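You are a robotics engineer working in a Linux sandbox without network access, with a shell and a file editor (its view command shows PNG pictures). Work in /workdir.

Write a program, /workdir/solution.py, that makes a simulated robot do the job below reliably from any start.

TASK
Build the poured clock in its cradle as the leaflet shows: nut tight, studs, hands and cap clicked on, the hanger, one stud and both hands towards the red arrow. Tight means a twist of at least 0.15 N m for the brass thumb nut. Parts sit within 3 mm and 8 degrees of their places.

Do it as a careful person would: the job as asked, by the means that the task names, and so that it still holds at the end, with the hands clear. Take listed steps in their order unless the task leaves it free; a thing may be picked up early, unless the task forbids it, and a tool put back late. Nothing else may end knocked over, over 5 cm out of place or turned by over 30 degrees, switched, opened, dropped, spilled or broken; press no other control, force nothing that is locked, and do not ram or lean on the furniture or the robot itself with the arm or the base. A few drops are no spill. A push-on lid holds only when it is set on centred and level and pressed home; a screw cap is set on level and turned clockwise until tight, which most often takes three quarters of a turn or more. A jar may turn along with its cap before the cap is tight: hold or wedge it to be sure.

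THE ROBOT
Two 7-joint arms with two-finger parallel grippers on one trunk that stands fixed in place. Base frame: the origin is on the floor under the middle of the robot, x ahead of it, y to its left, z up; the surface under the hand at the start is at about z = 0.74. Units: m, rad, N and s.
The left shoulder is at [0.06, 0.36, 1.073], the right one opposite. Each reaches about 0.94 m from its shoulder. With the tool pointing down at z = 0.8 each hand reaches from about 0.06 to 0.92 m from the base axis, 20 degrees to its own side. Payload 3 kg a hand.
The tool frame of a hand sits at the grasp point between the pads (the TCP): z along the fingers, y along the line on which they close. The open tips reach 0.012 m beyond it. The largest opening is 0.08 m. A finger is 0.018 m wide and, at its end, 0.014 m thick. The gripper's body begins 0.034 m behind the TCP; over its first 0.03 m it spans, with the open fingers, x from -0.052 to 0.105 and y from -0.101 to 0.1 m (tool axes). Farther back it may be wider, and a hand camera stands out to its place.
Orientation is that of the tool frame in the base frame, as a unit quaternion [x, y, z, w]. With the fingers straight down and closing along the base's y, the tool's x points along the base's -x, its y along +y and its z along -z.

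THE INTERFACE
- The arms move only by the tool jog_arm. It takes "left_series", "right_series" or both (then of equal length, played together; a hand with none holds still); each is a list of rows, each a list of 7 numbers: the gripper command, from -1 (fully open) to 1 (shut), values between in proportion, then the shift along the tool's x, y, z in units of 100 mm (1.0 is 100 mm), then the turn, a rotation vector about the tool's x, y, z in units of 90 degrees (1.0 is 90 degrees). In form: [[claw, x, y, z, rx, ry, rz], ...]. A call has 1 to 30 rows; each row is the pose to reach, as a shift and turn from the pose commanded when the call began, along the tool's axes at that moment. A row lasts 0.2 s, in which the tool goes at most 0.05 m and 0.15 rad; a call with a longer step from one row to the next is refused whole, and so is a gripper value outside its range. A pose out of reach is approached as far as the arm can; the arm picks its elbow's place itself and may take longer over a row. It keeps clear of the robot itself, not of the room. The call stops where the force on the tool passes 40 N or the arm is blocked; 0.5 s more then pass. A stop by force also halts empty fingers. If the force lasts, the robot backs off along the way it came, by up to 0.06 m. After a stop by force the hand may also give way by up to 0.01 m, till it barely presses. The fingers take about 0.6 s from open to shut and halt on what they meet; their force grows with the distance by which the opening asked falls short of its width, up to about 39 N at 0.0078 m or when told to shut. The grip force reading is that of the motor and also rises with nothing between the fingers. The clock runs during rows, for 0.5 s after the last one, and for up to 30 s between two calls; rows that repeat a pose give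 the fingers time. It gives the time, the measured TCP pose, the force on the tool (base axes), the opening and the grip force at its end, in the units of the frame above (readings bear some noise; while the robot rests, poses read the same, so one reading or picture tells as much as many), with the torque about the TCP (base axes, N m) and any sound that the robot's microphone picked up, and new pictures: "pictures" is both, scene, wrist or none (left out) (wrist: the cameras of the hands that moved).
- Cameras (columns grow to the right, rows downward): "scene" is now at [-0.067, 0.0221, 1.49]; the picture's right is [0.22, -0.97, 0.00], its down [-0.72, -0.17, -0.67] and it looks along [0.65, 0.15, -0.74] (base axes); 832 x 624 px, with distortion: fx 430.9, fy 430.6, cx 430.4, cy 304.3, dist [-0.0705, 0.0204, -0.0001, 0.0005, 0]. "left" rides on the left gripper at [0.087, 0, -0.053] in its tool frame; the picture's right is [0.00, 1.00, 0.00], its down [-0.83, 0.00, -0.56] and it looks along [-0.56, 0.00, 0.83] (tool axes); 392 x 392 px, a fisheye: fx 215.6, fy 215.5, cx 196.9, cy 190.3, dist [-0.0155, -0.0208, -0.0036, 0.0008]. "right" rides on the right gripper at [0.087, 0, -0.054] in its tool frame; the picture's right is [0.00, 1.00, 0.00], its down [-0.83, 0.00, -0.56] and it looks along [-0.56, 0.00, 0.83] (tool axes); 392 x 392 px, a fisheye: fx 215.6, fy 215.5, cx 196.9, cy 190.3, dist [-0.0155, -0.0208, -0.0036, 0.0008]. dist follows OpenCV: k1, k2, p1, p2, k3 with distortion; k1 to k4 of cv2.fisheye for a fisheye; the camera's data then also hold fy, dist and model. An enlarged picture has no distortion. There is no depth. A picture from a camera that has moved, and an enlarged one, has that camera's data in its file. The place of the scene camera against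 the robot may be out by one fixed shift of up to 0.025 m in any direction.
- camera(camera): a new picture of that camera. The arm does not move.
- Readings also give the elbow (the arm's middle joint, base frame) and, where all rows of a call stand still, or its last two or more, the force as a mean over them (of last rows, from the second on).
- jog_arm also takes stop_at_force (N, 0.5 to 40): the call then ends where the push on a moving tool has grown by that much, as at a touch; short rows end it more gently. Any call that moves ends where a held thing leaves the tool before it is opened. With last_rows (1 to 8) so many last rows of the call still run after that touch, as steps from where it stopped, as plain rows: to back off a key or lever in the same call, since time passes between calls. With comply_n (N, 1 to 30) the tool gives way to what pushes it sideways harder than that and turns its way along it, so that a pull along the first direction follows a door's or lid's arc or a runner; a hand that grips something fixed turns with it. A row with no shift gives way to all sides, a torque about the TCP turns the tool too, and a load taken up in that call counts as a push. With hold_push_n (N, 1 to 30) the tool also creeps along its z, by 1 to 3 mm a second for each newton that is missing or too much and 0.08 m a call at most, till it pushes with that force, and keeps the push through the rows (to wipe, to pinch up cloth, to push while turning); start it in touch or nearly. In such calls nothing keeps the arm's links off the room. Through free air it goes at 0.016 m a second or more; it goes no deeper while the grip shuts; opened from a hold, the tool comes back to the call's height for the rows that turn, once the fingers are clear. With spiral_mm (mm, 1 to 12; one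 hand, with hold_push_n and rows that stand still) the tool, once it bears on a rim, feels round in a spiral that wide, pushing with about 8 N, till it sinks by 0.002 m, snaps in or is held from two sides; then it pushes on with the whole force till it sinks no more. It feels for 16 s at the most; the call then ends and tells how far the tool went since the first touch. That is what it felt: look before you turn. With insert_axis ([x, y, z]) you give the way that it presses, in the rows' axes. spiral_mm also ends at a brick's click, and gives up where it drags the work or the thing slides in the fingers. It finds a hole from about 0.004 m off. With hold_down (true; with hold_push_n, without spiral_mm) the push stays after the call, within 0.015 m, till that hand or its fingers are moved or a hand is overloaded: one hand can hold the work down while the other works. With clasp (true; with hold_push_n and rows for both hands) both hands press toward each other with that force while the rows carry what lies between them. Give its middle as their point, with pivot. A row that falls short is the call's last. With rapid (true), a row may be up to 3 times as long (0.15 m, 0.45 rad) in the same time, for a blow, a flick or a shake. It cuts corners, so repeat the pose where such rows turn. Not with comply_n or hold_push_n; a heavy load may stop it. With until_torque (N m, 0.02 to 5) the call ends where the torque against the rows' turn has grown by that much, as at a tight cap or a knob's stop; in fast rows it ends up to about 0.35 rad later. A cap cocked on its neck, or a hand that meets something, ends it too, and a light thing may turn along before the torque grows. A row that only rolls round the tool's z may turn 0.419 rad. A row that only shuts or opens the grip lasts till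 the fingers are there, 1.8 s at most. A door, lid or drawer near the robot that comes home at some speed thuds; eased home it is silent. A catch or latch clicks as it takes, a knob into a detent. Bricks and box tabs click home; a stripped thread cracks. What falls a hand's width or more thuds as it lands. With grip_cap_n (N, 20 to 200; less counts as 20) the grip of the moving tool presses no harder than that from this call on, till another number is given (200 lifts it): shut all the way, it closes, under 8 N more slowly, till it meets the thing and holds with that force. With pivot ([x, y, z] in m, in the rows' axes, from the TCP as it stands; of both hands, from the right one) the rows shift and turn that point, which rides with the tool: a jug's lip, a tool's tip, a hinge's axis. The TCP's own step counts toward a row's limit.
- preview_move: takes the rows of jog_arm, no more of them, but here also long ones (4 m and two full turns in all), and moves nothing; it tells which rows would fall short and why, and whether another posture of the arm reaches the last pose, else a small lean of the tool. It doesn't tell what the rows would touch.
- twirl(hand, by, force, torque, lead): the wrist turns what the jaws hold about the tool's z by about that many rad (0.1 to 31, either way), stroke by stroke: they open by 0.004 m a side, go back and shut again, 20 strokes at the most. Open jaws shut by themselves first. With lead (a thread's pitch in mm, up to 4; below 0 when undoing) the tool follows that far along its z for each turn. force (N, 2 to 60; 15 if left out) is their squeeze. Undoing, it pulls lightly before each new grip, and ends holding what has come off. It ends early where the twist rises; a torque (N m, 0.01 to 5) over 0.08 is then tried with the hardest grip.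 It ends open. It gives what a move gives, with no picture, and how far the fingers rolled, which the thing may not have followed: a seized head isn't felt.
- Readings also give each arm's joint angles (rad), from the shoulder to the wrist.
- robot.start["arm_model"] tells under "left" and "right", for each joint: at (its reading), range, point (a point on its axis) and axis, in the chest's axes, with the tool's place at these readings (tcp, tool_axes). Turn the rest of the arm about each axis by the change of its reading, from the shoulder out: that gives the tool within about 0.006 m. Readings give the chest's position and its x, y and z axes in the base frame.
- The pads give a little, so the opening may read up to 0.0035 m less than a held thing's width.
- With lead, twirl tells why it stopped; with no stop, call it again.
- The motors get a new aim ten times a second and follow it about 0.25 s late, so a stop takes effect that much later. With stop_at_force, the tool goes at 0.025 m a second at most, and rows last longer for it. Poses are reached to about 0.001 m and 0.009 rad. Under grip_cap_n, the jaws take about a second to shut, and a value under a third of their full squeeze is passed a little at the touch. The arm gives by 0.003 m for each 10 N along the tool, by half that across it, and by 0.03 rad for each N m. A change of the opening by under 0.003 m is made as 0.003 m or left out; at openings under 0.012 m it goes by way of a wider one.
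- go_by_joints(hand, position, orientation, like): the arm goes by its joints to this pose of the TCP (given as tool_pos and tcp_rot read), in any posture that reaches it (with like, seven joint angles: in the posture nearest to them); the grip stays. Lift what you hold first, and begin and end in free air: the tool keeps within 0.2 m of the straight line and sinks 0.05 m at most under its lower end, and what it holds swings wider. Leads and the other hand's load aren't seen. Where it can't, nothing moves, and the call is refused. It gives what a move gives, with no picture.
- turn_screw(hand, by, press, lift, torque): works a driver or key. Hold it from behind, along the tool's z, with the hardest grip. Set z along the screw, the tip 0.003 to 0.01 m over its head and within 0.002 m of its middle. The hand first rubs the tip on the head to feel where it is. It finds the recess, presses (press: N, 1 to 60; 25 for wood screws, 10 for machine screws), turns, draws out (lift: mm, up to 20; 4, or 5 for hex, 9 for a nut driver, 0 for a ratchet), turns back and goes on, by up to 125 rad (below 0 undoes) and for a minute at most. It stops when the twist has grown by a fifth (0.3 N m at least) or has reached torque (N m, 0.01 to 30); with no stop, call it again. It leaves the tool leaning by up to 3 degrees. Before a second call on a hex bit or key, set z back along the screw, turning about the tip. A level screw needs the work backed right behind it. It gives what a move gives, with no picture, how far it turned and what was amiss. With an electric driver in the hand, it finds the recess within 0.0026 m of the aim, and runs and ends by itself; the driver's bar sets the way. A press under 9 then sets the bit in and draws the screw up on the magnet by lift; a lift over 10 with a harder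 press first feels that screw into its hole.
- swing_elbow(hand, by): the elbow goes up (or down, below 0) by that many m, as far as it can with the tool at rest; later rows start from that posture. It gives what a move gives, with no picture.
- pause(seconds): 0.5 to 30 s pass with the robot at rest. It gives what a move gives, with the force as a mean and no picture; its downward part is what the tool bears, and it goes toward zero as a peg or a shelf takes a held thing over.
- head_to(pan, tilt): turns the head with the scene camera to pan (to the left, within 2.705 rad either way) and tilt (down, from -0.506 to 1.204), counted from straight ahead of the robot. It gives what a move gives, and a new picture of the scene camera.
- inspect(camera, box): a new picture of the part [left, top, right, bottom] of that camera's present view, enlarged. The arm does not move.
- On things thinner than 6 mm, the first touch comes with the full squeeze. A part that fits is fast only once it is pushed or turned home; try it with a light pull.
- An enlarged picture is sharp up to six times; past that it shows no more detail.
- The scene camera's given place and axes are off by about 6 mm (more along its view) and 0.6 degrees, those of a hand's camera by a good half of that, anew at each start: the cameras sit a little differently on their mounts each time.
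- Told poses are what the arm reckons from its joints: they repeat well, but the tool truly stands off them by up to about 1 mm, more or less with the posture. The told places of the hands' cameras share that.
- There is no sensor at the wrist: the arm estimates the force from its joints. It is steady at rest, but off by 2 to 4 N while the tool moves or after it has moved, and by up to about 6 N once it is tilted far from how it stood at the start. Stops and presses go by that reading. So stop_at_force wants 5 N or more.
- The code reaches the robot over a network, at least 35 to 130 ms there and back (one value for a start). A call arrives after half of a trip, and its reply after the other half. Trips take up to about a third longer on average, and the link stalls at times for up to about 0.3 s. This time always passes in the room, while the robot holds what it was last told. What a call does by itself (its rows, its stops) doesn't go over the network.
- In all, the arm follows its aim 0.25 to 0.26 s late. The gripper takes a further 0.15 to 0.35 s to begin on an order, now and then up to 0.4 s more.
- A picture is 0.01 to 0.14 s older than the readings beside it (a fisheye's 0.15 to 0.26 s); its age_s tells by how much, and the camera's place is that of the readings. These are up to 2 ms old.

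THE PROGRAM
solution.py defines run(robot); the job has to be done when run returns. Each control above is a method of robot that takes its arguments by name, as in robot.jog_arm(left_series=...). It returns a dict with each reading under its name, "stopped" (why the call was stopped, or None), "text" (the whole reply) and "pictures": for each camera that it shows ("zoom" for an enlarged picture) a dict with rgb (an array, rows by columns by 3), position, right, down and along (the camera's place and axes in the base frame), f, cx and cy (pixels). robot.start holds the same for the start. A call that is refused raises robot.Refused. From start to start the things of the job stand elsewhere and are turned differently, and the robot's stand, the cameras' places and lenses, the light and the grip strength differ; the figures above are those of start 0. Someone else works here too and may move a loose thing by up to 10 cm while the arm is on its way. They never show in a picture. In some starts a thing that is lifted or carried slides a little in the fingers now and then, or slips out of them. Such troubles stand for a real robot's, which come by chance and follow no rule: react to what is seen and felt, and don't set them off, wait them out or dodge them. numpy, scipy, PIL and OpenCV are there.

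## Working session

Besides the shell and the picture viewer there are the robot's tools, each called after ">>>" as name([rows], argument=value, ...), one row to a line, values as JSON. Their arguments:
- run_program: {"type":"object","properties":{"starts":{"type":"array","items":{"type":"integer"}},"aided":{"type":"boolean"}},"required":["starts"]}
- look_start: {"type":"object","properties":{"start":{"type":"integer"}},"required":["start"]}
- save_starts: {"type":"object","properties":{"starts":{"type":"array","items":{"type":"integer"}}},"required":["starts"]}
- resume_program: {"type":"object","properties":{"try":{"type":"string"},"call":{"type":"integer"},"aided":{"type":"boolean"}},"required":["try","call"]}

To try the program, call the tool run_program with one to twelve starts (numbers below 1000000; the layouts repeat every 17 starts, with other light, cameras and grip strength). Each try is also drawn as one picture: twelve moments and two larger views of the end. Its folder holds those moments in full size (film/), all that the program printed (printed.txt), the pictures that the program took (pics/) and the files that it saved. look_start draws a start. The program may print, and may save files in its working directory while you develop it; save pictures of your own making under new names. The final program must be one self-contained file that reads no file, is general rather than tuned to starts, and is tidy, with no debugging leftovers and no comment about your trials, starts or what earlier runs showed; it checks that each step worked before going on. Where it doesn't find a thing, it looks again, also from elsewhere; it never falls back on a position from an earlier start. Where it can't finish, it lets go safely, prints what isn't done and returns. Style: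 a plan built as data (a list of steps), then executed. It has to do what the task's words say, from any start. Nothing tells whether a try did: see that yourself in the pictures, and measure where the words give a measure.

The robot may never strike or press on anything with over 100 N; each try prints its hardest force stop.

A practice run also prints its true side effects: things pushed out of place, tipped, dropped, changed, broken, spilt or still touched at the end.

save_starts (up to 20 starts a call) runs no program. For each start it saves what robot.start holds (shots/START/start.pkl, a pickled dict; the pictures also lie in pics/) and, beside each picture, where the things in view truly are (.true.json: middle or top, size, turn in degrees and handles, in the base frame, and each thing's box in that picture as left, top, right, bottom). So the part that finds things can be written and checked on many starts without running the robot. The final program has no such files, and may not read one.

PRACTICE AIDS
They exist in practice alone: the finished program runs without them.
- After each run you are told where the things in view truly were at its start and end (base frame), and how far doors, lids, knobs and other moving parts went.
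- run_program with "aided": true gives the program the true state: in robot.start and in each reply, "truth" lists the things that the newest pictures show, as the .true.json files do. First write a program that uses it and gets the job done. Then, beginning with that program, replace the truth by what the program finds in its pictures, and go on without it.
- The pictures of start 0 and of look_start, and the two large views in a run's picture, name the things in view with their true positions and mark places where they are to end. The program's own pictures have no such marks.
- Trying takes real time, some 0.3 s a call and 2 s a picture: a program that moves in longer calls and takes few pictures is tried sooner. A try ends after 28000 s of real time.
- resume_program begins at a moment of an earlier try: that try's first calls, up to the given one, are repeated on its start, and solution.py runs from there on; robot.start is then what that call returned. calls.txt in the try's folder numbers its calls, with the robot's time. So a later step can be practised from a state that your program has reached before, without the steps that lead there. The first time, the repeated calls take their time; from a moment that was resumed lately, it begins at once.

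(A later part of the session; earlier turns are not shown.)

```bash
cd /workdir; sed -n 1,430p src/g_job.py
```

```text
# ---------------------------------------------------------------- the job

POST_TOP, FACE_TOP, PIN_TIP = 46 * MM, 52 * MM, 77 * MM
ALL_LEANS = np.arange(-180, 180, 5) * DEG
RIM_HEADINGS = (np.array(sorted(range(-50, 51, 5), key=abs)) - 70) * DEG  # of the left fingers at the face's rim
LAYINGS = [(18, 25, 25), (21, 27, 13)]  # the face's slope, its height (mm), and how far askew of the posts it may be
CREEP = 0.6 * DEG  # the face turns about this far clockwise while the nut is tightened and the studs are pressed
ATTEMPTS = 10

Step = namedtuple("Step", "text action seats")


class Seat:
    """A part's place in the clock, from sizes in mm above the table.

    Until it is fastened the part rests proud of it. It comes down by the lead from where it first meets the shaft
    or the hole, and stays higher by the miss if it is not in line. The camera aims by the landmark.
    """

    def __init__(self, kind, height, proud, lead, miss, landmark, radius=0.0, hour=0):
        self.kind, self.part = kind, PARTS[kind]
        self.pose = flat((0, 0, 0), -hour * 30 * DEG) @ Pose([radius * MM, 0, height * MM])
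        self.proud, self.lead, self.miss = MM * np.array([proud, lead, miss])
        self.landmark = placed(landmark, Pose(-height * MM * UP))


def near_misses(twists=(0,)):
    """Small shifts and turns with which to feel for a hole, the likeliest first."""
    grid = sorted(product(range(-4, 5), range(-2, 3), twists), key=lambda miss: norm(np.multiply(miss, (1, 1.4, 1.3))))
    return [flat((1.1 * MM * x, 1.1 * MM * y, 0), 0.7 * DEG * twist) for x, y, twist in grid[:31 * len(twists)]]


def nearly(part, rests):
    """Poses from which a part that is let go drops into one of these."""
    return [pose @ Pose(part.middle, turn(y=tip * DEG) @ turn(z=half)) @ Pose(-part.middle) + 2 * MM * UP
            for pose, tip, half in product(rests, (0, 15, -15), (0, np.pi))]


def rim_grasp(arm, contact, heading, slope, opening):
    """A tool whose fingers point along the heading and down the slope, the lower pad's rear edge at the contact."""
    side = np.sign(arm.shoulder[1])
    rot = turn(z=heading + side * 90 * DEG) @ turn(x=side * (slope - 90 * DEG)) @ DOWN
    return Pose(contact + rot @ [0, -side * opening / 2, 6 * MM], rot)


def lever_path(arm, underside, heading):
    """Tool poses and openings that slide under the rim of the face, lever it up, and then lift it pinched."""
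    ahead, pivot = level(heading), underside + 55 * MM * level(heading)

    def at(lift, slope, opening):
        return rim_grasp(arm, pivot + 0.13 * (np.sin(lift) * UP - np.cos(lift) * ahead), heading, slope, opening)

    under = [(at(0, 39 * DEG, WIDEST) + (-3 * MM * UP - back * ahead), WIDEST) for back in np.linspace(0.04, 0, 11)]
    lever = [(at(8 * DEG * share, (39 + 2 * share) * DEG, opening), opening)
             for share, opening in np.linspace((0, WIDEST), (1, 0.021), 13)]
    pinched = [(at(lift, slope, (6 * MM + 18 * MM * np.sin(slope - lift)) / np.cos(slope - lift)), 0.0)
               for lift, slope in np.linspace((8, 41), (23, 23), 13)[1:] * DEG]
    return under, lever, pinched


def pinch(arm):
    """How the face sits in a tool that has levered it up."""
    return Pose([0, 0, 69 * MM], turn(x=np.sign(arm.shoulder[1]) * 90 * DEG)) @ Pose(-PARTS["face"].middle)


def laying_path(arm, start, underside):
    """Tool poses and openings that let the face down from the pinch onto its support, and draw back."""
    heading, first_slope = bearing(start.rot[:, 2]), np.arcsin(-start.rot[2, 2])
    first = start([0, np.sign(arm.shoulder[1]) * 3 * MM, -6 * MM])
    last = np.r_[first[:2], underside - 4 * MM] - 4 * MM * level(heading)
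    path = []
    for share in np.linspace(0, 1, 21)[1:]:
        opening, slope = min(WIDEST, 0.008 + 0.094 * share), first_slope + 20 * DEG * max(0, share - 0.4) / 0.6
        tool = rim_grasp(arm, first + (last - first) * share, heading, slope, opening)
        path.append((tool + max(0, start(BODY)[:, 2].min() - tool(BODY)[:, 2].min()) * UP, opening))
    return path + [(path[-1][0] + -back * level(heading), WIDEST) for back in np.linspace(0, 0.04, 9)[1:]]


class Observer:
    """What is known of the bench and the clock, and the ways of finding it out."""

    def __init__(self, robot):
        self.rig = Rig(robot)
        self.arms = self.rig.arms
        self.head = self.clock = self.stand = None  # the stand is where the face was taken from
        self.perches = {}  # where each clock hand was first measured
        self.terrain = Terrain(np.full(BENCH.shape[:2], TABLE + PIN_TIP))
        self.skew = 0.0  # the turn of the face against the arrow
        self.fitted, self.tried = [], []  # the seats that are done, and where parts were sought in vain
        self.attempt = 0

    def get_ready(self):
        for arm in self.arms:
            arm.park(self.terrain, WIDEST)
            arm.calibrate()
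        self.head = Head(self.rig)
        self.survey_bench()

    def park(self, keep=None):
        for arm in self.arms:
            if arm is not keep and not arm.is_parked:
                arm.park(self.terrain)

    def has(self, kind):
        return any(seat.kind == kind for seat in self.fitted)

    def target(self, seat):
        return self.clock @ flat((0, 0, 0), self.skew if seat.kind == "stud" else 0) @ seat.pose

    # ------------------------------------------------------------ from afar

    def survey_bench(self):
        """Looks over the bench with the arms out of the way, and measures the cradle anew if it has moved."""
        for _ in range(4):
            self.park()
            self.head.refresh()
            self.map_bench()
            kind = "face" if self.has("face") else "cradle"
            seen = self.head.survey.things[kind][:1]
            if self.clock and seen and self.is_where_it_was(kind, seen[0]):
                return
            self.measure_clock(kind, seen)
        raise Trouble("the cradle does not stay in one place")

    def is_where_it_was(self, kind, seen):
        middle, known = PARTS[kind].middle, self.clock + (POST_TOP * UP if kind == "face" else 0)
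        turned = kind == "cradle" and abs(wrap(seen.yaw - known.yaw)) > 5 * DEG
        return off_ray(self.head.camera.at, seen(middle), known(middle)) < 5 * MM and not turned

    def measure_clock(self, kind, seen):
        """Measures the cradle, which is found by the face once that covers it."""
        rough = (seen or self.search_bench(kind))[0]
        if kind == "cradle":
            self.clock = None
            found = self.measure(kind, rough, 20)
        else:
            shape, rough = BASE + placed(PARTS["face"].shape, Pose(POST_TOP * UP)), flat([*rough.at[:2], TABLE])
            views = self.examine(rough(drum(150, 18)), 20)
            found = likeliest(views, shape, [guess(pose, (10, 10, 2), (0.1, 0.1, 5)) for pose in spun(rough)])
            if found.support < 0.6:
                raise Trouble("the cradle is not to be made out")
        self.clock = flat(found.pose.at, found.pose.yaw)
        if seen:
            self.head.learn(kind, seen[0], self.clock + (POST_TOP * UP if kind == "face" else 0))

    def loose(self, survey, kind):
        """The things of a kind that a survey shows apart from the clock: strays on the face first, then the nearest."""
        if sum(seat.kind == kind for seat in self.fitted) == (len(STUD_HOLES) if kind == "stud" else 1):
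            return []
        things = survey.things[kind] + (survey.things["nut"] if kind == "stud" and self.has("nut") else [])
        taken = [self.clock(PARTS["cradle"].middle)] if self.clock and kind == "cap" else []
        if kind in ("stud", "nut"):
            taken = [self.target(seat)([0, 0, 30 * MM if seat.kind == "movement" else 4 * MM]) for seat in self.fitted]
        things = [pose for pose in things
                  if all(off_ray(survey.eye, pose(PARTS[kind].middle), point) > 16 * MM for point in taken)]
        return sorted(things, key=lambda pose: (pose.at[2] < TABLE + POST_TOP, norm(pose.at[:2])))

    def map_bench(self, without=None):
        """Makes the terrain from the survey and the clock, leaving out the thing that is about to be taken."""
        survey, solids = self.head.survey, []
        for kind, part in PARTS.items():
            things = self.loose(survey, kind)
            if kind == "cradle" and self.clock:
                things, solids = [self.clock], [self.clock(solid) for solid in NEST]
            if without and without[0] == kind:
                things = [pose for pose in things if off_ray(survey.eye, pose.at, without[1].at) > part.size + 4 * MM]
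            things += [self.target(seat) for seat in self.fitted if seat.kind == kind]
            solids += [pose(solid) for pose in things for _, solid in part.shape]
        solids += [self.stand(drum(52, 0))] if self.stand else []
        solids += [perch(solid) for perch in self.perches.values() for solid in PERCH if perch not in (without or ())]
        self.terrain = Terrain(survey.ground, solids)

    # ------------------------------------------------------------ from close by

    def stations(self, arm, point, height):
        """Two poses from which the hand's camera has a point in view, from other sides at each attempt."""
        azimuth = bearing(point - arm.shoulder)
        heading = azimuth + (0, 50, -50)[self.attempt % 3] * DEG
        poses = []
        for offset in np.array([(0.06, -0.03, height + 0.03), (0, 0.03, height)]):
            for back, rise in sorted(product(np.arange(0, 0.3, 0.01), (0, 0.02, 0.04, 0.07)), key=sum):
                place = flat(point, heading)(offset) + rise * UP + back * (0.15 * UP - level(azimuth))
                lean = np.clip(4 * (back - offset[0]), 0, 20 * DEG)
                pose = Pose(place, turn(*level(azimuth - 90 * DEG) * lean) @ attitude(heading))
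                if arm.stretch(pose) < FULL_STRETCH - 0.01 and arm.clear(pose, self.terrain):
                    break
            poses.append(pose)
        return poses

    def nearest_arm(self, point):
        return min((arm for arm in self.arms if not arm.load), key=lambda arm: norm(point - arm.shoulder))

    def examine(self, points, margin, arm=None):
        """Two views of these points by a hand's camera."""
        middle = (points.min(0) + points.max(0)) / 2
        arm = arm or self.nearest_arm(middle)
        self.park(keep=arm)
        views = []
        for pose in self.stations(arm, middle, 0.04 + 0.35 * np.ptp(points, axis=0).max()):
            arm.travel(pose, self.terrain, WIDEST)
            views.append(arm.look(points, margin))
        return views

    def measure(self, kind, rough, doubt, arm=None):
        views = self.examine(rough(points_of(PARTS[kind].shape)), 2.2 * doubt + 4, arm)
        found = identify(kind, views, rough, doubt)
        if found.support < 0.6:
            raise Trouble(f"the {kind} is not where it was seen")
        return found

    def search_bench(self, kind):
        """Looks for a kind of thing with the hands' cameras, from places all over the bench."""
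        for distance, side in product((0.55, 0.72), (-0.2, 0.2, -0.45, 0.45)):
            spot = np.array([distance, side, TABLE])
            arm = self.nearest_arm(spot)
            self.park(keep=arm)
            above = Pose(spot + 0.2 * UP, attitude(bearing(spot - arm.shoulder)))
            arm.travel(arm.drawn_in(above), self.terrain, WIDEST)
            things = self.loose(Survey([arm.look(spot[None], 250)]), kind)
            if things:
                return things
        raise Trouble(f"no {kind} is to be found")

    def failures_at(self, pose):
        return sum(norm(pose.at - spot) < 15 * MM for spot in self.tried)

    def forget(self, pose):
        self.tried = [spot for spot in self.tried if norm(pose.at - spot) > 25 * MM]

    def find(self, kind):
        """Measures a loose thing of this kind and takes it off the terrain."""
        self.survey_bench()
        seen = self.loose(self.head.survey, kind)
        rough = min(seen or self.search_bench(kind), key=self.failures_at)
        doubt = 10 if self.failures_at(rough) else 7
        self.tried.append(rough.at)
        found = self.measure(kind, rough, doubt)
        if seen:
            self.head.learn(kind, rough, found.pose)
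        if kind.endswith("hand") and norm(found.pose.at - self.perches.get(kind, found.pose).at) < 6 * MM:
            self.perches[kind] = found.pose
        self.map_bench(without=(kind, found.pose))
        return found

    def sight(self, arm, hover, shape, estimate, opening=None):
        """Locates a thing under a tool pose, first with the hand turned aside, and ends in that pose.

        A camera tells best what is to its left and right, so the thing's height is left open in each view.
        For a view that fails, there is one from another side.
        """
        pivot, way = Pose(estimate.pose.at), (-1) ** self.attempt * DEG
        turned = [pivot @ flat(12 * MM * UP, yaw * way) @ pivot.inverse @ hover for yaw in (80, -80, 55, -55, 30, -30)]
        crowding = crowding_costs(self.terrain, turned, finger_points(0, opening or arm.reading("grip_width")))
        aside = (pose for pose, cost in zip(turned, crowding) if cost + arm.strain(pose) < 3 and arm.reaches(pose))
        from_above = hover.rot[2, 0] > np.sin(40 * DEG)
        stations = [*islice(aside, 0 if from_above else 1), hover]
        wanted = len(stations)
        for pose in chain(stations, islice(aside, 2)):
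            arm.travel(pose, self.terrain, opening)
            seen = self.spot(arm, shape, widened(estimate, (0.1, 0.1, 0.8)))
            estimate, wanted = seen or estimate, wanted - bool(seen)
            if not wanted:
                if pose is not hover:
                    arm.travel(hover, self.terrain, opening)
                return estimate.pose
        return None

    def spot(self, arm, shape, estimate):
        """Improves an estimate, and that of the held part, from where the hand is. None if the view does not tell."""
        held = placed(PARTS[arm.load].shape, arm.pose @ arm.hold) if arm.load else []
        view = arm.look(points_of(held + placed(shape, estimate.pose)), 8)
        if arm.load:
            self.check_load(arm)
            if view.is_dazzled(PARTS[arm.load].shape, arm.pose @ arm.hold) or not self.see_load(arm, view):
                return None
            view.blank([arm.pose(solid) for solid in arm.carried()])
        seen = observe(view, shape, estimate)
        is_clear = seen.support > (0.52 if arm.load else 0.45) and not view.is_dazzled(shape, estimate.pose)
        return seen if is_clear else None

    def check_load(self, arm):
        if not arm.grips(arm.load):
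            raise Trouble(f"the {arm.load} is not properly between the fingers")

    def see_load(self, arm, view):
        """Sees how the held part sits between the fingers, and tells whether that could be made out."""
        part = PARTS[arm.load]
        view.camera, camera = arm.lens, view.camera
        sight_line = arm.hold.inverse(arm.lens.at) - part.middle
        end_on = abs(sight_line[2]) > 0.9 * norm(sight_line)  # then the outline does not tell the tilt
        turns = np.array([0.3, 0.1 if end_on else 2.5, 2 if part.sides == 2 else 0.3])
        seen = observe(view, part.shape, guess(arm.hold, (0.1, 0.3, 1), turns))
        if seen.support < 0.6:
            slid = observe(view, part.shape, guess(arm.hold, (2, 0.3, 3), turns * [1, 3, 3]))
            seen = slid if slid.support > max(0.55, seen.support + 0.15) else seen
        view.camera, arm.hold = camera, seen.pose if seen.support > 0.35 else arm.hold
        return seen.support > 0.35

    # ------------------------------------------------------------ at the clock

    def check_cradle(self, arm):
        view = self.head.look(self.clock(points_of(BASE)))
        view.blank([arm.pose(solid) for solid in arm.carried() + [BODY]])
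        seen = observe(view, BASE, guess(self.clock, (3, 3, 0.1), (0.1, 0.1, 1)))
        if seen.support < 0.3 or norm(seen.pose.at - self.clock.at) > 5 * MM:
            raise Trouble("the cradle has moved")

    def read_skew(self, arm):
        """Measures the face on the cradle and how its stud holes stand to the arrow. Returns its pose."""
        face = self.clock + POST_TOP * UP
        views = self.examine(face(points_of(PARTS["face"].shape)), 8, arm)
        found = likeliest(views, PARTS["face"].shape, [guess(face, 2, 0.1)])
        if found.support < 0.6:
            raise Trouble("the face is not where it was")
        self.clock = flat(found.pose.at - POST_TOP * UP, self.clock.yaw)
        self.skew = wrap(hole_bearing(views, found.pose) - self.clock.yaw, 90 * DEG)
        return found.pose

    def locate_nut(self, arm=None):
        """Measures the nut on the shaft, by its top: its side mirrors the face."""
        shape = NUT_TOP + shaft_above(66)
        first = guess(self.clock + 2 * MM * UP, (2, 2, 2), 0.05)
        found = likeliest(self.examine(first.pose(points_of(shape)), 12, arm), shape, [first])
        if found.support < 0.5:
            raise Trouble("the nut is not on the shaft")
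        return found._replace(pose=found.pose + FACE_TOP * UP)

    def look_into(self, seat, arm=None):
        """Measures the part that is in a seat or close to it."""
        with suppress(Trouble):
            if seat.kind == "nut":
                return self.locate_nut(arm)
        return self.measure(seat.kind, self.target(seat) + seat.proud * UP, 7, arm)

    def is_seated(self, seat, pose, target):
        offset = target.inverse @ pose
        return (norm(offset.at[:2]) < 4.5 * MM and -4 * MM < offset.at[2] < seat.proud + 2 * MM
                and offset.tilt < 10 * DEG and (not seat.part.sides or abs(offset.yaw) < 5 * DEG))

    def glance(self, arm, seat, target):
        """Checks that a part is in its seat, from where the hand is if that will do, and returns its pose."""
        part = seat.part
        shape = [(None, solid) for _, solid in seat.landmark if solid[:, 2].max() > part.height + 2 * MM]
        turns = (3, 3, 5) if part.sides else (0.5, 0.5, 0.1)
        seen = self.spot(arm, part.shape + shape, guess(target + seat.proud / 2 * UP, (1.5, 1.5, 1), turns))
        if not seen or not self.is_seated(seat, seen.pose, target):
            station = arm.aim
            seen = self.look_into(seat, arm)
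            if not self.is_seated(seat, seen.pose, target):
                raise Trouble(f"the {seat.kind} is not in its place")
            arm.travel(station, self.terrain)
        return seen.pose


class Handler(Observer):
    """The ways of taking parts, of putting them into their seats, and of getting rid of them again."""

    def __init__(self, robot):
        super().__init__(robot)
        self.begun = None  # the seat whose part is on its way in
        self.jammed = False  # whether that part has to come out again
        self.setbacks = 0  # how often the held part has failed to go in

    # ------------------------------------------------------------ taking

    def free_spot(self):
        """A bare place on the table that both arms reach."""
        candidates = sorted(block(range(400, 520, 10), range(-200, 201, 20), [TABLE / MM]),
                            key=lambda spot: norm(spot[:2] - [0.46, 0]))
        for margin, spot in product((100, 60, 35), candidates):
            if self.terrain.clearance(spot[None], margin) > -MM:
                return spot
        raise Trouble("there is no free place on the table")

    def stopovers(self, part):
        """The poses in which a part may be put down on the way: upright ones, and ones on its side."""
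        spot = self.free_spot()
        upright = spun(Pose(spot - points_of(part.shape)[:, 2].min() * UP))
        lying = [pose @ Pose(rot=turn(y=90 * DEG) @ turn(z=half)) @ Pose(-part.middle)
                 for pose in spun(Pose(spot + part.width / 2 * UP)) for half in (0, np.pi)]
        return upright, lying

    def detours(self, part, start, goals):
        """Sets of poses on the table that take a part nearer to the goals, the most useful first."""
        upright, lying = self.stopovers(part)
        if start.tilt < 60 * DEG:
            yield upright
        if not part.rolls:
            yield nearly(part, upright)
            return
        onward = plan_route(self.arms, self.terrain, part, lying, goals, ALL_LEANS)
        if onward:
            yield nearly(part, [onward.pick @ onward.hold])
        yield [pose @ Pose(rot=start.rot) @ Pose(-part.middle) for pose in spun(Pose(upright[0](part.middle)))]

    def rests(self, seat):
        return alike(seat.part, self.target(seat) + seat.proud * UP)

    def grounded(self, part, pose):
        """The pose set right against the terrain, if it is only a little off: clear of walls and on the ground."""
        points = points_of(part.shape)
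        body = pose(points[points[:, 2] >= 0])
        shifts = block(range(-6, 7), range(-6, 7), [0])
        gaps = self.terrain.clearance(body + shifts[:, None], 0)
        shift, gap = min(zip(shifts, gaps), key=lambda choice: norm(choice[0]) - 2 * min(0, choice[1]))
        return pose + (shift - (gap if gap < 2 * MM else 0) * UP) if gap > -3 * MM else pose

    def take(self, seats, found):
        """Takes a part so that it can go into one of the seats, by way of the table if need be. Returns the arm."""
        kind, part = seats[0].kind, seats[0].part
        for _ in range(4):
            found = found or self.find(kind)
            start = self.grounded(part, found.pose)

            def first_route(choices, leans=ALL_LEANS):
                starts = alike(part, start)
                routes = (plan_route(self.arms, self.terrain, part, starts, goals, leans) for goals in choices)
                return next(filter(None, routes), None)

            if kind == "nut" and self.jammed:  # on edge, the side that faces the robot is next taken for its top
                on_edge = [pose for pose in self.stopovers(part)[1] if pose.rot[0, 2] > 0.8]
                direct, route = None, first_route([nearly(part, on_edge)])
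            else:
                direct = first_route(map(self.rests, seats), [0.0] if kind == "nut" else ALL_LEANS)
                route = direct or first_route(self.detours(part, start, sum(map(self.rests, seats), [])))
            if kind != "movement" and (not route or self.failures_at(start) > 2):
                self.shift_clear(kind, found, start)
            elif not route:
```

```bash
cd /workdir; sed -n 431,860p src/g_job.py
```

```text
                raise Trouble(f"there is no way to take the {kind}")
            else:
                self.pick(kind, found, start, route)
                if direct:
                    return route.arm
                self.put_down(route.arm, route.place @ route.hold)
            found = None
        raise Trouble(f"the {kind} does not come within reach of its place")

    def shift_clear(self, kind, found, start):
        """Pinches an awkwardly lying part wherever the fingers fit, and lays it down where there is room."""
        body = start(points_of(PARTS[kind].shape))
        arm, tool, opening = plan_pinch(self.arms, self.terrain, body, max(0, self.failures_at(start) - 1))
        self.close_on(arm, kind, found, start, tool + -0.7 * MM * UP, opening)
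        if arm.reading("grip_width") < 0.4 * MM:
            raise Trouble(f"the fingers have missed the {kind}")
        arm.load, arm.hold = kind, tool.inverse @ start
        self.forget(start)
        arm.rise(0.03)
        self.set_aside(arm)

    def close_on(self, arm, kind, found, start, tool, opening):
        """Shuts the fingers on a part in a tool pose that is set right from close by. Returns that pose."""
        self.park(keep=arm)
        seen = self.sight(arm, tool + 0.025 * UP, PARTS[kind].shape, widened(found, 1.5), min(WIDEST, opening + GAP))
        if not seen:
            raise Trouble(f"the {kind} has moved")
        tool += seen.at - start.at
        arm.grip(opening)
        if arm.lower(tool) > 2 * MM:
            raise Trouble(f"something is in the way at the {kind}")
        arm.grip(0, touching=True)
        return tool

    def pick(self, kind, found, start, route):
        """Lifts a part with the grasp of a route."""
        arm = route.arm
        tool = self.close_on(arm, kind, found, start, route.pick, PARTS[kind].width + GAP)
        if not arm.grips(kind):
            raise Trouble(f"the fingers do not close on the {kind}")
        place = arm.pose.inverse(tool(route.hold.at))
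        arm.load, arm.hold = kind, Pose(place * [1, 0, 1], route.hold.rot)
        self.setbacks, self.jammed, self.begun = 0, False, None
        self.forget(start)
        arm.rise(0.03)
        self.check_load(arm)

    # ------------------------------------------------------------ placing

    def let_go(self, arm):
        arm.move(arm.aim, min(WIDEST, arm.reading("grip_width") + GAP), rest=3, touching=True)
        arm.load, across = None, arm.aim.rot[:, 1]
        along_pads = UP - across[2] * across
        arm.rise(0.03, along_pads / norm(along_pads))

    def put_down(self, arm, goal):
        arm.travel(goal @ arm.hold.inverse + 0.015 * UP, self.terrain)
        self.check_load(arm)
        if not self.see_load(arm, arm.look(arm.pose(np.vstack(arm.carried())), 8)):
            raise Trouble(f"the {arm.load} has shifted in the fingers")
        arm.lower(goal @ arm.hold.inverse)
        self.let_go(arm)

    def insert(self, arm, seats):
        """Puts the held part into the first of the seats that it gets to. Returns its final pose there.

        A doubtful depth is taken for good once the part has stayed clearly higher beside it, or gone no deeper
        all round.
        """
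        fingers = finger_points(seats[0].part.width, seats[0].part.width + GAP)
        for seat in seats:
            tools = [rest @ arm.hold.inverse + 2 * MM * UP for rest in self.rests(seat)]
            _, tool = best_pose([arm], self.terrain, tools, fingers)
            if tool:
                break
        else:
            raise Trouble(f"the {arm.load} cannot be put in as it is held")
        self.begun = seat
        frame, goal = self.target(seat), tool @ arm.hold + -2 * MM * UP
        hover = tool + ((seat.lead + 4 * MM) * UP - 22 * MM * tool.rot[:, 2] * [1, 1, 0])
        mark = self.sight(arm, hover, seat.landmark, guess(frame, (2.5, 2.5, 0.5), (0.1, 0.1, 1.5)))
        if not mark:
            raise Trouble(f"the {seat.kind} and its place are not seen where they were")
        mark = flat([*mark.at[:2], frame.at[2]], mark.yaw if seat.kind == "movement" else frame.yaw)
        tool = mark @ frame.inverse @ goal @ arm.hold.inverse
        misses, ledge = near_misses((0, 1, -1) if seat.kind == "movement" else (0,)), 0.0
        for miss, too_high in [*product(misses[:9], [seat.miss / 6]), *product(misses, [seat.miss / 2])]:
            aimed = Pose(tool.at + turn(z=bearing(tool.rot[:, 1]) - 90 * DEG) @ miss.at, miss.rot @ tool.rot)
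            arm.move(aimed + (seat.lead + 2 * MM) * UP, step=4 * MM, stop_at_force=8)
            height = arm.lower(aimed + -1.5 * MM * UP, slow=seat.lead + 3.5 * MM) - 1.5 * MM
            if height < max(too_high, ledge - 0.7 * seat.miss):
                return mark
            if height > seat.lead + 3.5 * MM:
                raise Trouble(f"something is in the way at the place of the {seat.kind}")
            if height < seat.miss + 2.5 * MM:
                ledge = max(ledge, height)
            arm.rise(4 * MM)
            self.check_load(arm)
        raise Trouble(f"the {seat.kind} does not go into its place")

    def seat_part(self, *seats):
        """Sees to it that a part rests in a seat, the farthest one if it can. Returns the arm and the final pose."""
        seats = sorted(seats, key=lambda seat: -self.target(seat).at[0])
        arm, found = next((arm for arm in self.arms if arm.load), None), None
        if arm or self.begun:
            self.survey_bench()
        if self.begun and not arm:
            target = self.target(self.begun)
            with suppress(Trouble):
                found = self.look_into(self.begun)
            if self.rig.snapped or found and self.is_seated(self.begun, found.pose, target) and not self.jammed:
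                place = found.pose.at if found else target.at
                return self.nearest_arm(place), Pose([*place[:2], target.at[2]], target.rot)
            if found:
                self.map_bench(without=(self.begun.kind, found.pose))
        arm = arm or self.take(seats, found)
        return arm, self.insert(arm, seats)

    # ------------------------------------------------------------ carrying the face

    def is_passable(self, arm, path):
        tools = [tool for tool, _ in path[::3]]
        room = min(self.terrain.clearance(tool(BODY), 5) for tool in tools)
        return room > -2 * MM and all(map(arm.reaches, tools[::3]))

    def lift_face(self, arm, face):
        """Levers the face off its stand and pinches its rim."""
        for heading in np.sign(arm.shoulder[1]) * RIM_HEADINGS:
            under, lever, pinched = lever_path(arm, face.at, heading)
            if self.is_passable(arm, under + lever + pinched):
                break
        else:
            raise Trouble("there is no way to lift the face")
        self.stand = flat(face.at, heading)
        self.park(keep=arm)
        arm.travel(under[0][0], Terrain(self.terrain.heights, [face(points_of(PARTS["face"].shape))]), WIDEST)
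        seen = observe(self.head.look(face(drum(110, 0))), PARTS["face"].shape, guess(face, (3, 3, 0.1), 0.1))
        if seen.support < 0.4 or norm(seen.pose.at - face.at) > 4 * MM:
            raise Trouble("the face has moved")
        arm.follow(*zip(*under), stop_at_force=8)
        arm.follow(*zip(*lever), touching=True)
        arm.grip(0, touching=True)
        arm.follow(*zip(*pinched), touching=True)
        arm.load, arm.hold = "face", pinch(arm)
        arm.move(arm.aim + 0.05 * UP, step=0.01)
        self.check_load(arm)

    def release_over(self, arm, support):
        """Where to loosen the pinch over a support: the place of the face's middle, with the tool's orientation."""
        for (slope, height, askew), heading in product(LAYINGS, np.sign(arm.shoulder[1]) * RIM_HEADINGS):
            release = Pose(support.at + height * MM * UP, rim_grasp(arm, support.at, heading, slope * DEG, 0).rot)
            tool = release @ Pose(-pinch(arm)(PARTS["face"].middle))
            if (abs(wrap(heading - support.yaw, 90 * DEG)) < askew * DEG
                    and self.is_passable(arm, laying_path(arm, tool, support.at[2]))):
                return release
        raise Trouble("there is no way to lay the face down")

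    def hold_face(self, arm, release):
        """Brings the face to this release pose, as the head camera sees it."""
        part = PARTS["face"]
        arm.travel(release @ Pose(-arm.hold(part.middle)), self.terrain)
        for _ in range(2):
            self.check_load(arm)
            held, doubt = arm.pose @ arm.hold, np.kron(np.eye(2), arm.pose.rot)
            first = Estimate(held, doubt @ guess(None, (4, 0.3, 4), (2, 0.5, 2)).cov @ doubt.T, 0)
            seen = observe(self.head.look(held(drum(110, 0))), part.shape, first)
            if seen.support < 0.4:
                raise Trouble("the face has shifted in the fingers")
            arm.hold = arm.pose.inverse @ seen.pose
            arm.move(release @ Pose(-arm.hold(part.middle)), step=0.01)

    def lay_face(self, arm, release, support):
        """Lowers the face to the release pose, feeling for the shaft, and lets it down from there."""
        for miss in near_misses()[:15]:
            goal = release @ Pose(-arm.hold(PARTS["face"].middle)) + 2 * miss.at
            arm.move(goal + 17 * MM * UP, step=0.01)
            if arm.lower(goal, slow=17 * MM) < 3 * MM:
                break
            arm.rise(5 * MM)
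        else:
            raise Trouble("the face does not go over the shaft")
        arm.load = None
        arm.follow(*zip(*laying_path(arm, goal, support.at[2])), touching=True)
        arm.move(arm.aim + (0.08 * UP - 0.02 * level(bearing(goal.rot[:, 2]))), step=0.02)

    # ------------------------------------------------------------ getting out of trouble

    def set_aside(self, arm):
        """Puts down what a hand holds, in the rest that is easiest, or else askew so that it drops flat."""
        if arm.load == "face":
            release = self.release_over(arm, self.stand)
            with suppress(Trouble):
                self.hold_face(arm, release + 0.02 * UP)
            self.lay_face(arm, release, self.stand)
            return
        upright, lying = self.stopovers(PARTS[arm.load])
        tools = [goal @ arm.hold.inverse for goal in upright + lying * PARTS[arm.load].rolls]
        tools += [goal @ Pose(TIP * UP, DOWN @ turn(x=30 * DEG)) for goal in upright]
        tool = min(tools, key=lambda tool: posture_cost(arm, tool))
        arm.travel(tool + 0.05 * UP, self.terrain)
        arm.lower(tool + -MM * UP, slow=0.05)
        self.let_go(arm)

    def recover(self, for_good=False):
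        """Takes the hands out of the way. A held part gets a second chance and is then put down."""
        for arm in self.arms:
            if arm.load and arm.reading("grip_width") > MM:
                arm.rise(0.03)
                self.setbacks += 1
                if for_good or self.setbacks > 1 or arm.load == "face" or not arm.grips(arm.load):
                    self.set_aside(arm)
            elif arm.load or not arm.is_parked:
                self.let_go(arm)
        self.park()


class Job(Handler):
    """The actions that the plan is made of. Each checks its result and raises Trouble if that is wrong."""

    def carry_out(self, step):
        """Tells whether a step could be done, in several attempts if need be."""
        self.begun, self.jammed, self.rig.snapped = None, False, False
        for attempt in range(ATTEMPTS):
            self.attempt = attempt
            try:
                if attempt:
                    self.recover()
                step.action(self, *(seat for seat in step.seats if seat not in self.fitted))
            except TROUBLES as trouble:
                print(f"{step.text}: {trouble}")
            else:
                self.fitted += [self.begun] if self.begun else []
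                return True
        return False

    def finish(self):
        """Leaves both hands empty and clear of the bench."""
        for _ in range(3):
            with suppress(*TROUBLES):
                self.recover(for_good=True)
                return

    # ------------------------------------------------------------ movement and face

    def fit_movement(self, seat):
        """Sets the movement into the nest. Its shaft is the middle of the clock from then on."""
        arm, _ = self.seat_part(seat)
        if arm.load:
            self.let_go(arm)
        found = self.measure(seat.kind, self.target(seat), 3, arm)
        if not self.is_seated(seat, found.pose, self.target(seat)) or found.pose.tilt > 2.5 * DEG:
            raise Trouble("the movement is not down in the nest with its hanger to the arrow")
        self.clock = flat([*found.pose.at[:2], self.clock.at[2]], self.clock.yaw)

    def fit_face(self, seat):
        """Carries the face from its stand onto the posts, turned as it comes."""
        if not self.begun:
            face = self.find("face").pose
            arm, self.stand = self.nearest_arm(face.at), flat(face.at)
            self.map_bench(without=("face", face))
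            release = self.release_over(arm, self.target(seat))
            self.lift_face(arm, self.stand)
            self.hold_face(arm, release + 0.02 * UP)
            self.check_cradle(arm)
            self.lay_face(arm, release, self.target(seat))
            self.begun = seat
        self.map_bench()
        found = self.measure("face", self.target(seat), 3)
        if not self.is_seated(seat, found.pose, self.target(seat)) or found.pose.tilt > 2 * DEG:
            raise Trouble("the face does not lie flat round the shaft")

    def align_face(self, arm):
        """Turns the loose face with both fingertips until a stud hole is towards the arrow."""
        for tolerance in np.linspace(0.8, 2.3, 6) * DEG:
            face = self.read_skew(arm)
            if abs(self.skew - CREEP) < tolerance:
                return
            swing = -1.05 * (self.skew - CREEP)
            touch = Pose(face.at + (6 * MM + TIP) * UP, attitude(bearing(face.at - arm.shoulder) - swing / 2))
            arm.travel(touch + 0.025 * UP, self.terrain, 0.07)
            arm.lower(touch + -3 * MM * UP, slow=7 * MM)
            start = arm.pose + -1.5 * MM * UP
            arm.follow([start] + arm.line(start, Pose(start.at, turn(z=swing) @ start.rot), 8 * MM), touching=True)
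            arm.rise(0.03)
        raise Trouble("the face does not turn")

    # ------------------------------------------------------------ the nut

    def screw(self, arm, torques, way=1):
        """Gives the nut a turn, clockwise or back, for each of the torques. Returns what stopped it, if anything.

        A stop counts when the next turn, if there is one, ends at once too.
        """
        if arm.load:
            middle, arm.load = arm.pose(arm.hold.at), None
            arm.grip(PARTS["nut"].width + GAP, touching=True)
        else:
            middle = self.locate_nut(arm).pose.at
            tool = Pose(middle + (TIP + 0.025) * UP, attitude(bearing(middle - arm.shoulder)))
            arm.travel(tool, self.terrain, PARTS["nut"].width + GAP)
        stops = 0
        for torque in torques:
            place = Pose([*middle[:2], self.clock.at[2] + FACE_TOP + TIP + 3.3 * MM], attitude(arm.aim.yaw + np.pi))
            if arm.lower(place) > 2 * MM:
                raise Trouble("something is in the way at the nut")
            grip = {"force": 60, "torque": torque} if torque else {"force": 20 if way > 0 else 60}
            reply = self.rig.call("twirl", hand=arm.side, by=way * 6.3, lead=way * 0.75, **grip)
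            arm.take_measured()
            arm.opening = arm.reading("grip_width")
            stops = stops + 1 if reply["stopped"] and (not stops or reply["fingers rolled"] < 1) else 0
            if stops == 2:
                break
        self.let_go(arm)
        return reply["stopped"] if stops == min(2, len(torques)) else ""

    def fit_nut(self, seat):
        """Runs the nut most of the way down, sets the face straight, and tightens the nut."""
        arm, _ = self.seat_part(seat)
        if arm.load:
            self.screw(arm, [None] * 4)
        else:
            self.screw(arm, [None], way=-1)
        self.align_face(arm)
        if "twist" not in self.screw(arm, [0.25] * 7 + [0.2] * 3):
            self.jammed = "come off" in self.screw(arm, [None], way=-1)
            raise Trouble("the nut does not take the thread this way up" if self.jammed else "the nut is not tight")
        if self.locate_nut(arm).pose.at[2] > self.target(seat).at[2] + 2 * MM:
            raise Trouble("the nut is not down on the face")
        self.read_skew(arm)
        if abs(self.skew) > (2.7 + 0.5 * self.attempt) * DEG:
            raise Trouble("the face has turned away from the arrow")

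    # ------------------------------------------------------------ studs, hands and cap

    def pressing_poses(self, seat, target):
        """Tool poses that put a fingertip on a part, and the opening for them.

        The clock would tip under a push on a stud alone, so the other finger bears on the face beyond the shaft.
        """
        top = target.at + (seat.proud + seat.part.height) * UP
        if seat.kind != "stud":
            return [tips_on(*choice) for choice in product(spun(Pose(top)), TIP_LEANS)], 0.01 * (seat.kind != "cap")
        frame = flat(top, target.yaw) @ Pose(rot=turn(y=-3 * DEG))
        return [tips_on(frame @ Pose(rot=turn(z=side * 90 * DEG)), lean, -side * 47 * MM)
                for side, lean in product((1, -1), TIP_LEANS)], WIDEST

    def press(self, arm, touch, stride):
        """Pushes straight down, harder with each stride, until the part snaps or the arm's limit is reached.

        The wrist gives under the load. It is turned back each time, or the push would shift to the other finger.
        """
        rest_force = arm.force
        if arm.lower(touch + -3 * MM * UP, slow=7 * MM) > 6 * MM:
            raise Trouble("the part stands too high")
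        push = arm.aim
        while not self.rig.snapped and push.at[2] > touch.at[2] - 0.045:
            shift = np.r_[0.12 * MM * (arm.force - rest_force)[:2], -stride]
            push = Pose(push.at + shift, touch.rot @ arm.pose.rot.T @ push.rot)
            if arm.move(push, touching=True)["stopped"]:
                break
        arm.rise(0.03)

    def click_on(self, *seats):
        """Puts a part into one of the seats and presses it until it is heard to snap in."""
        arm, target = self.seat_part(*seats)
        if arm.load:
            self.let_go(arm)
        poses, opening = self.pressing_poses(self.begun, target)
        arm, touch = best_pose(self.arms, self.terrain, poses, finger_points(opening, opening) - [0, 0, 0.01])
        if not touch:
            raise Trouble(f"no finger gets onto the {self.begun.kind}")
        self.park(keep=arm)
        strides = [2.5 * MM, 6 * MM, 10 * MM]
        while True:
            arm.travel(touch + 0.03 * UP, self.terrain, max(opening, 0.03))
            seen = self.glance(arm, self.begun, target)
            if self.rig.snapped:
                return
            if not strides:
                self.jammed = True
                raise Trouble(f"the {self.begun.kind} does not click")
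            arm.grip(opening)
            self.press(arm, touch + (seen.at - target.at) * [1, 1, 0], strides.pop(0))


def shaft_above(height):
    return [(cue, drum(radius, max(low, height), high)) for cue, radius, low, high
            in (("brass", 3.95, 52, 60.7), (None, 2.6, 61, 67.5), ("brass", 1.4, 67.5, 76.8)) if high > height]


NUT_TOP = [("brass", drum(11.1, 61))]
YELLOW_ON = placed(PARTS["yellow hand"].shape, Pose(63.2 * MM * UP))
WHITE_ON = placed(PARTS["white hand"].shape, Pose(69 * MM * UP))
STUD_HOLES = [Seat("stud", 52, 1.3, 4.2, 4.2, [("hole", drum(2.5, 52))], HOLE_CIRCLE, hour) for hour in (12, 3, 6, 9)]

PLAN = [
    Step("look over the bench", Job.get_ready, []),
    Step("movement into the nest, hanger to the arrow", Job.fit_movement, [Seat("movement", 30, 0, 9, 6, POSTS)]),
    Step("face over the shaft", Job.fit_face, [Seat("face", 46, 0, 34, 0, [])]),
    Step("nut tight, a stud hole to the arrow", Job.fit_nut, [Seat("nut", 52, 5.2, 20, 4, shaft_above(52))]),
    *(Step(f"{nth} stud clicked in", Job.click_on, STUD_HOLES) for nth in ("first", "second", "third", "fourth")),
    Step("yellow hand clicked on, to the arrow", Job.click_on,
         [Seat("yellow hand", 63.2, 1.5, 12.5, 3.4, NUT_TOP + shaft_above(61))]),
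    Step("white hand clicked on, to the arrow", Job.click_on,
         [Seat("white hand", 69, 1.5, 6.5, 6, NUT_TOP + YELLOW_ON + shaft_above(67.2))]),
    Step("cap clicked on", Job.click_on, [Seat("cap", 73, 1.5, 3.5, 3, WHITE_ON + shaft_above(73))]),
]


def run(robot):
    """Carries out the plan, as far as that can be done."""
    job = Job(robot)
    for index, step in enumerate(PLAN):
        if not job.carry_out(step):
            print("Not done: " + "; ".join(step.text for step in PLAN[index:]))
            break
    else:
        print("The clock is built.")
    job.finish()
```

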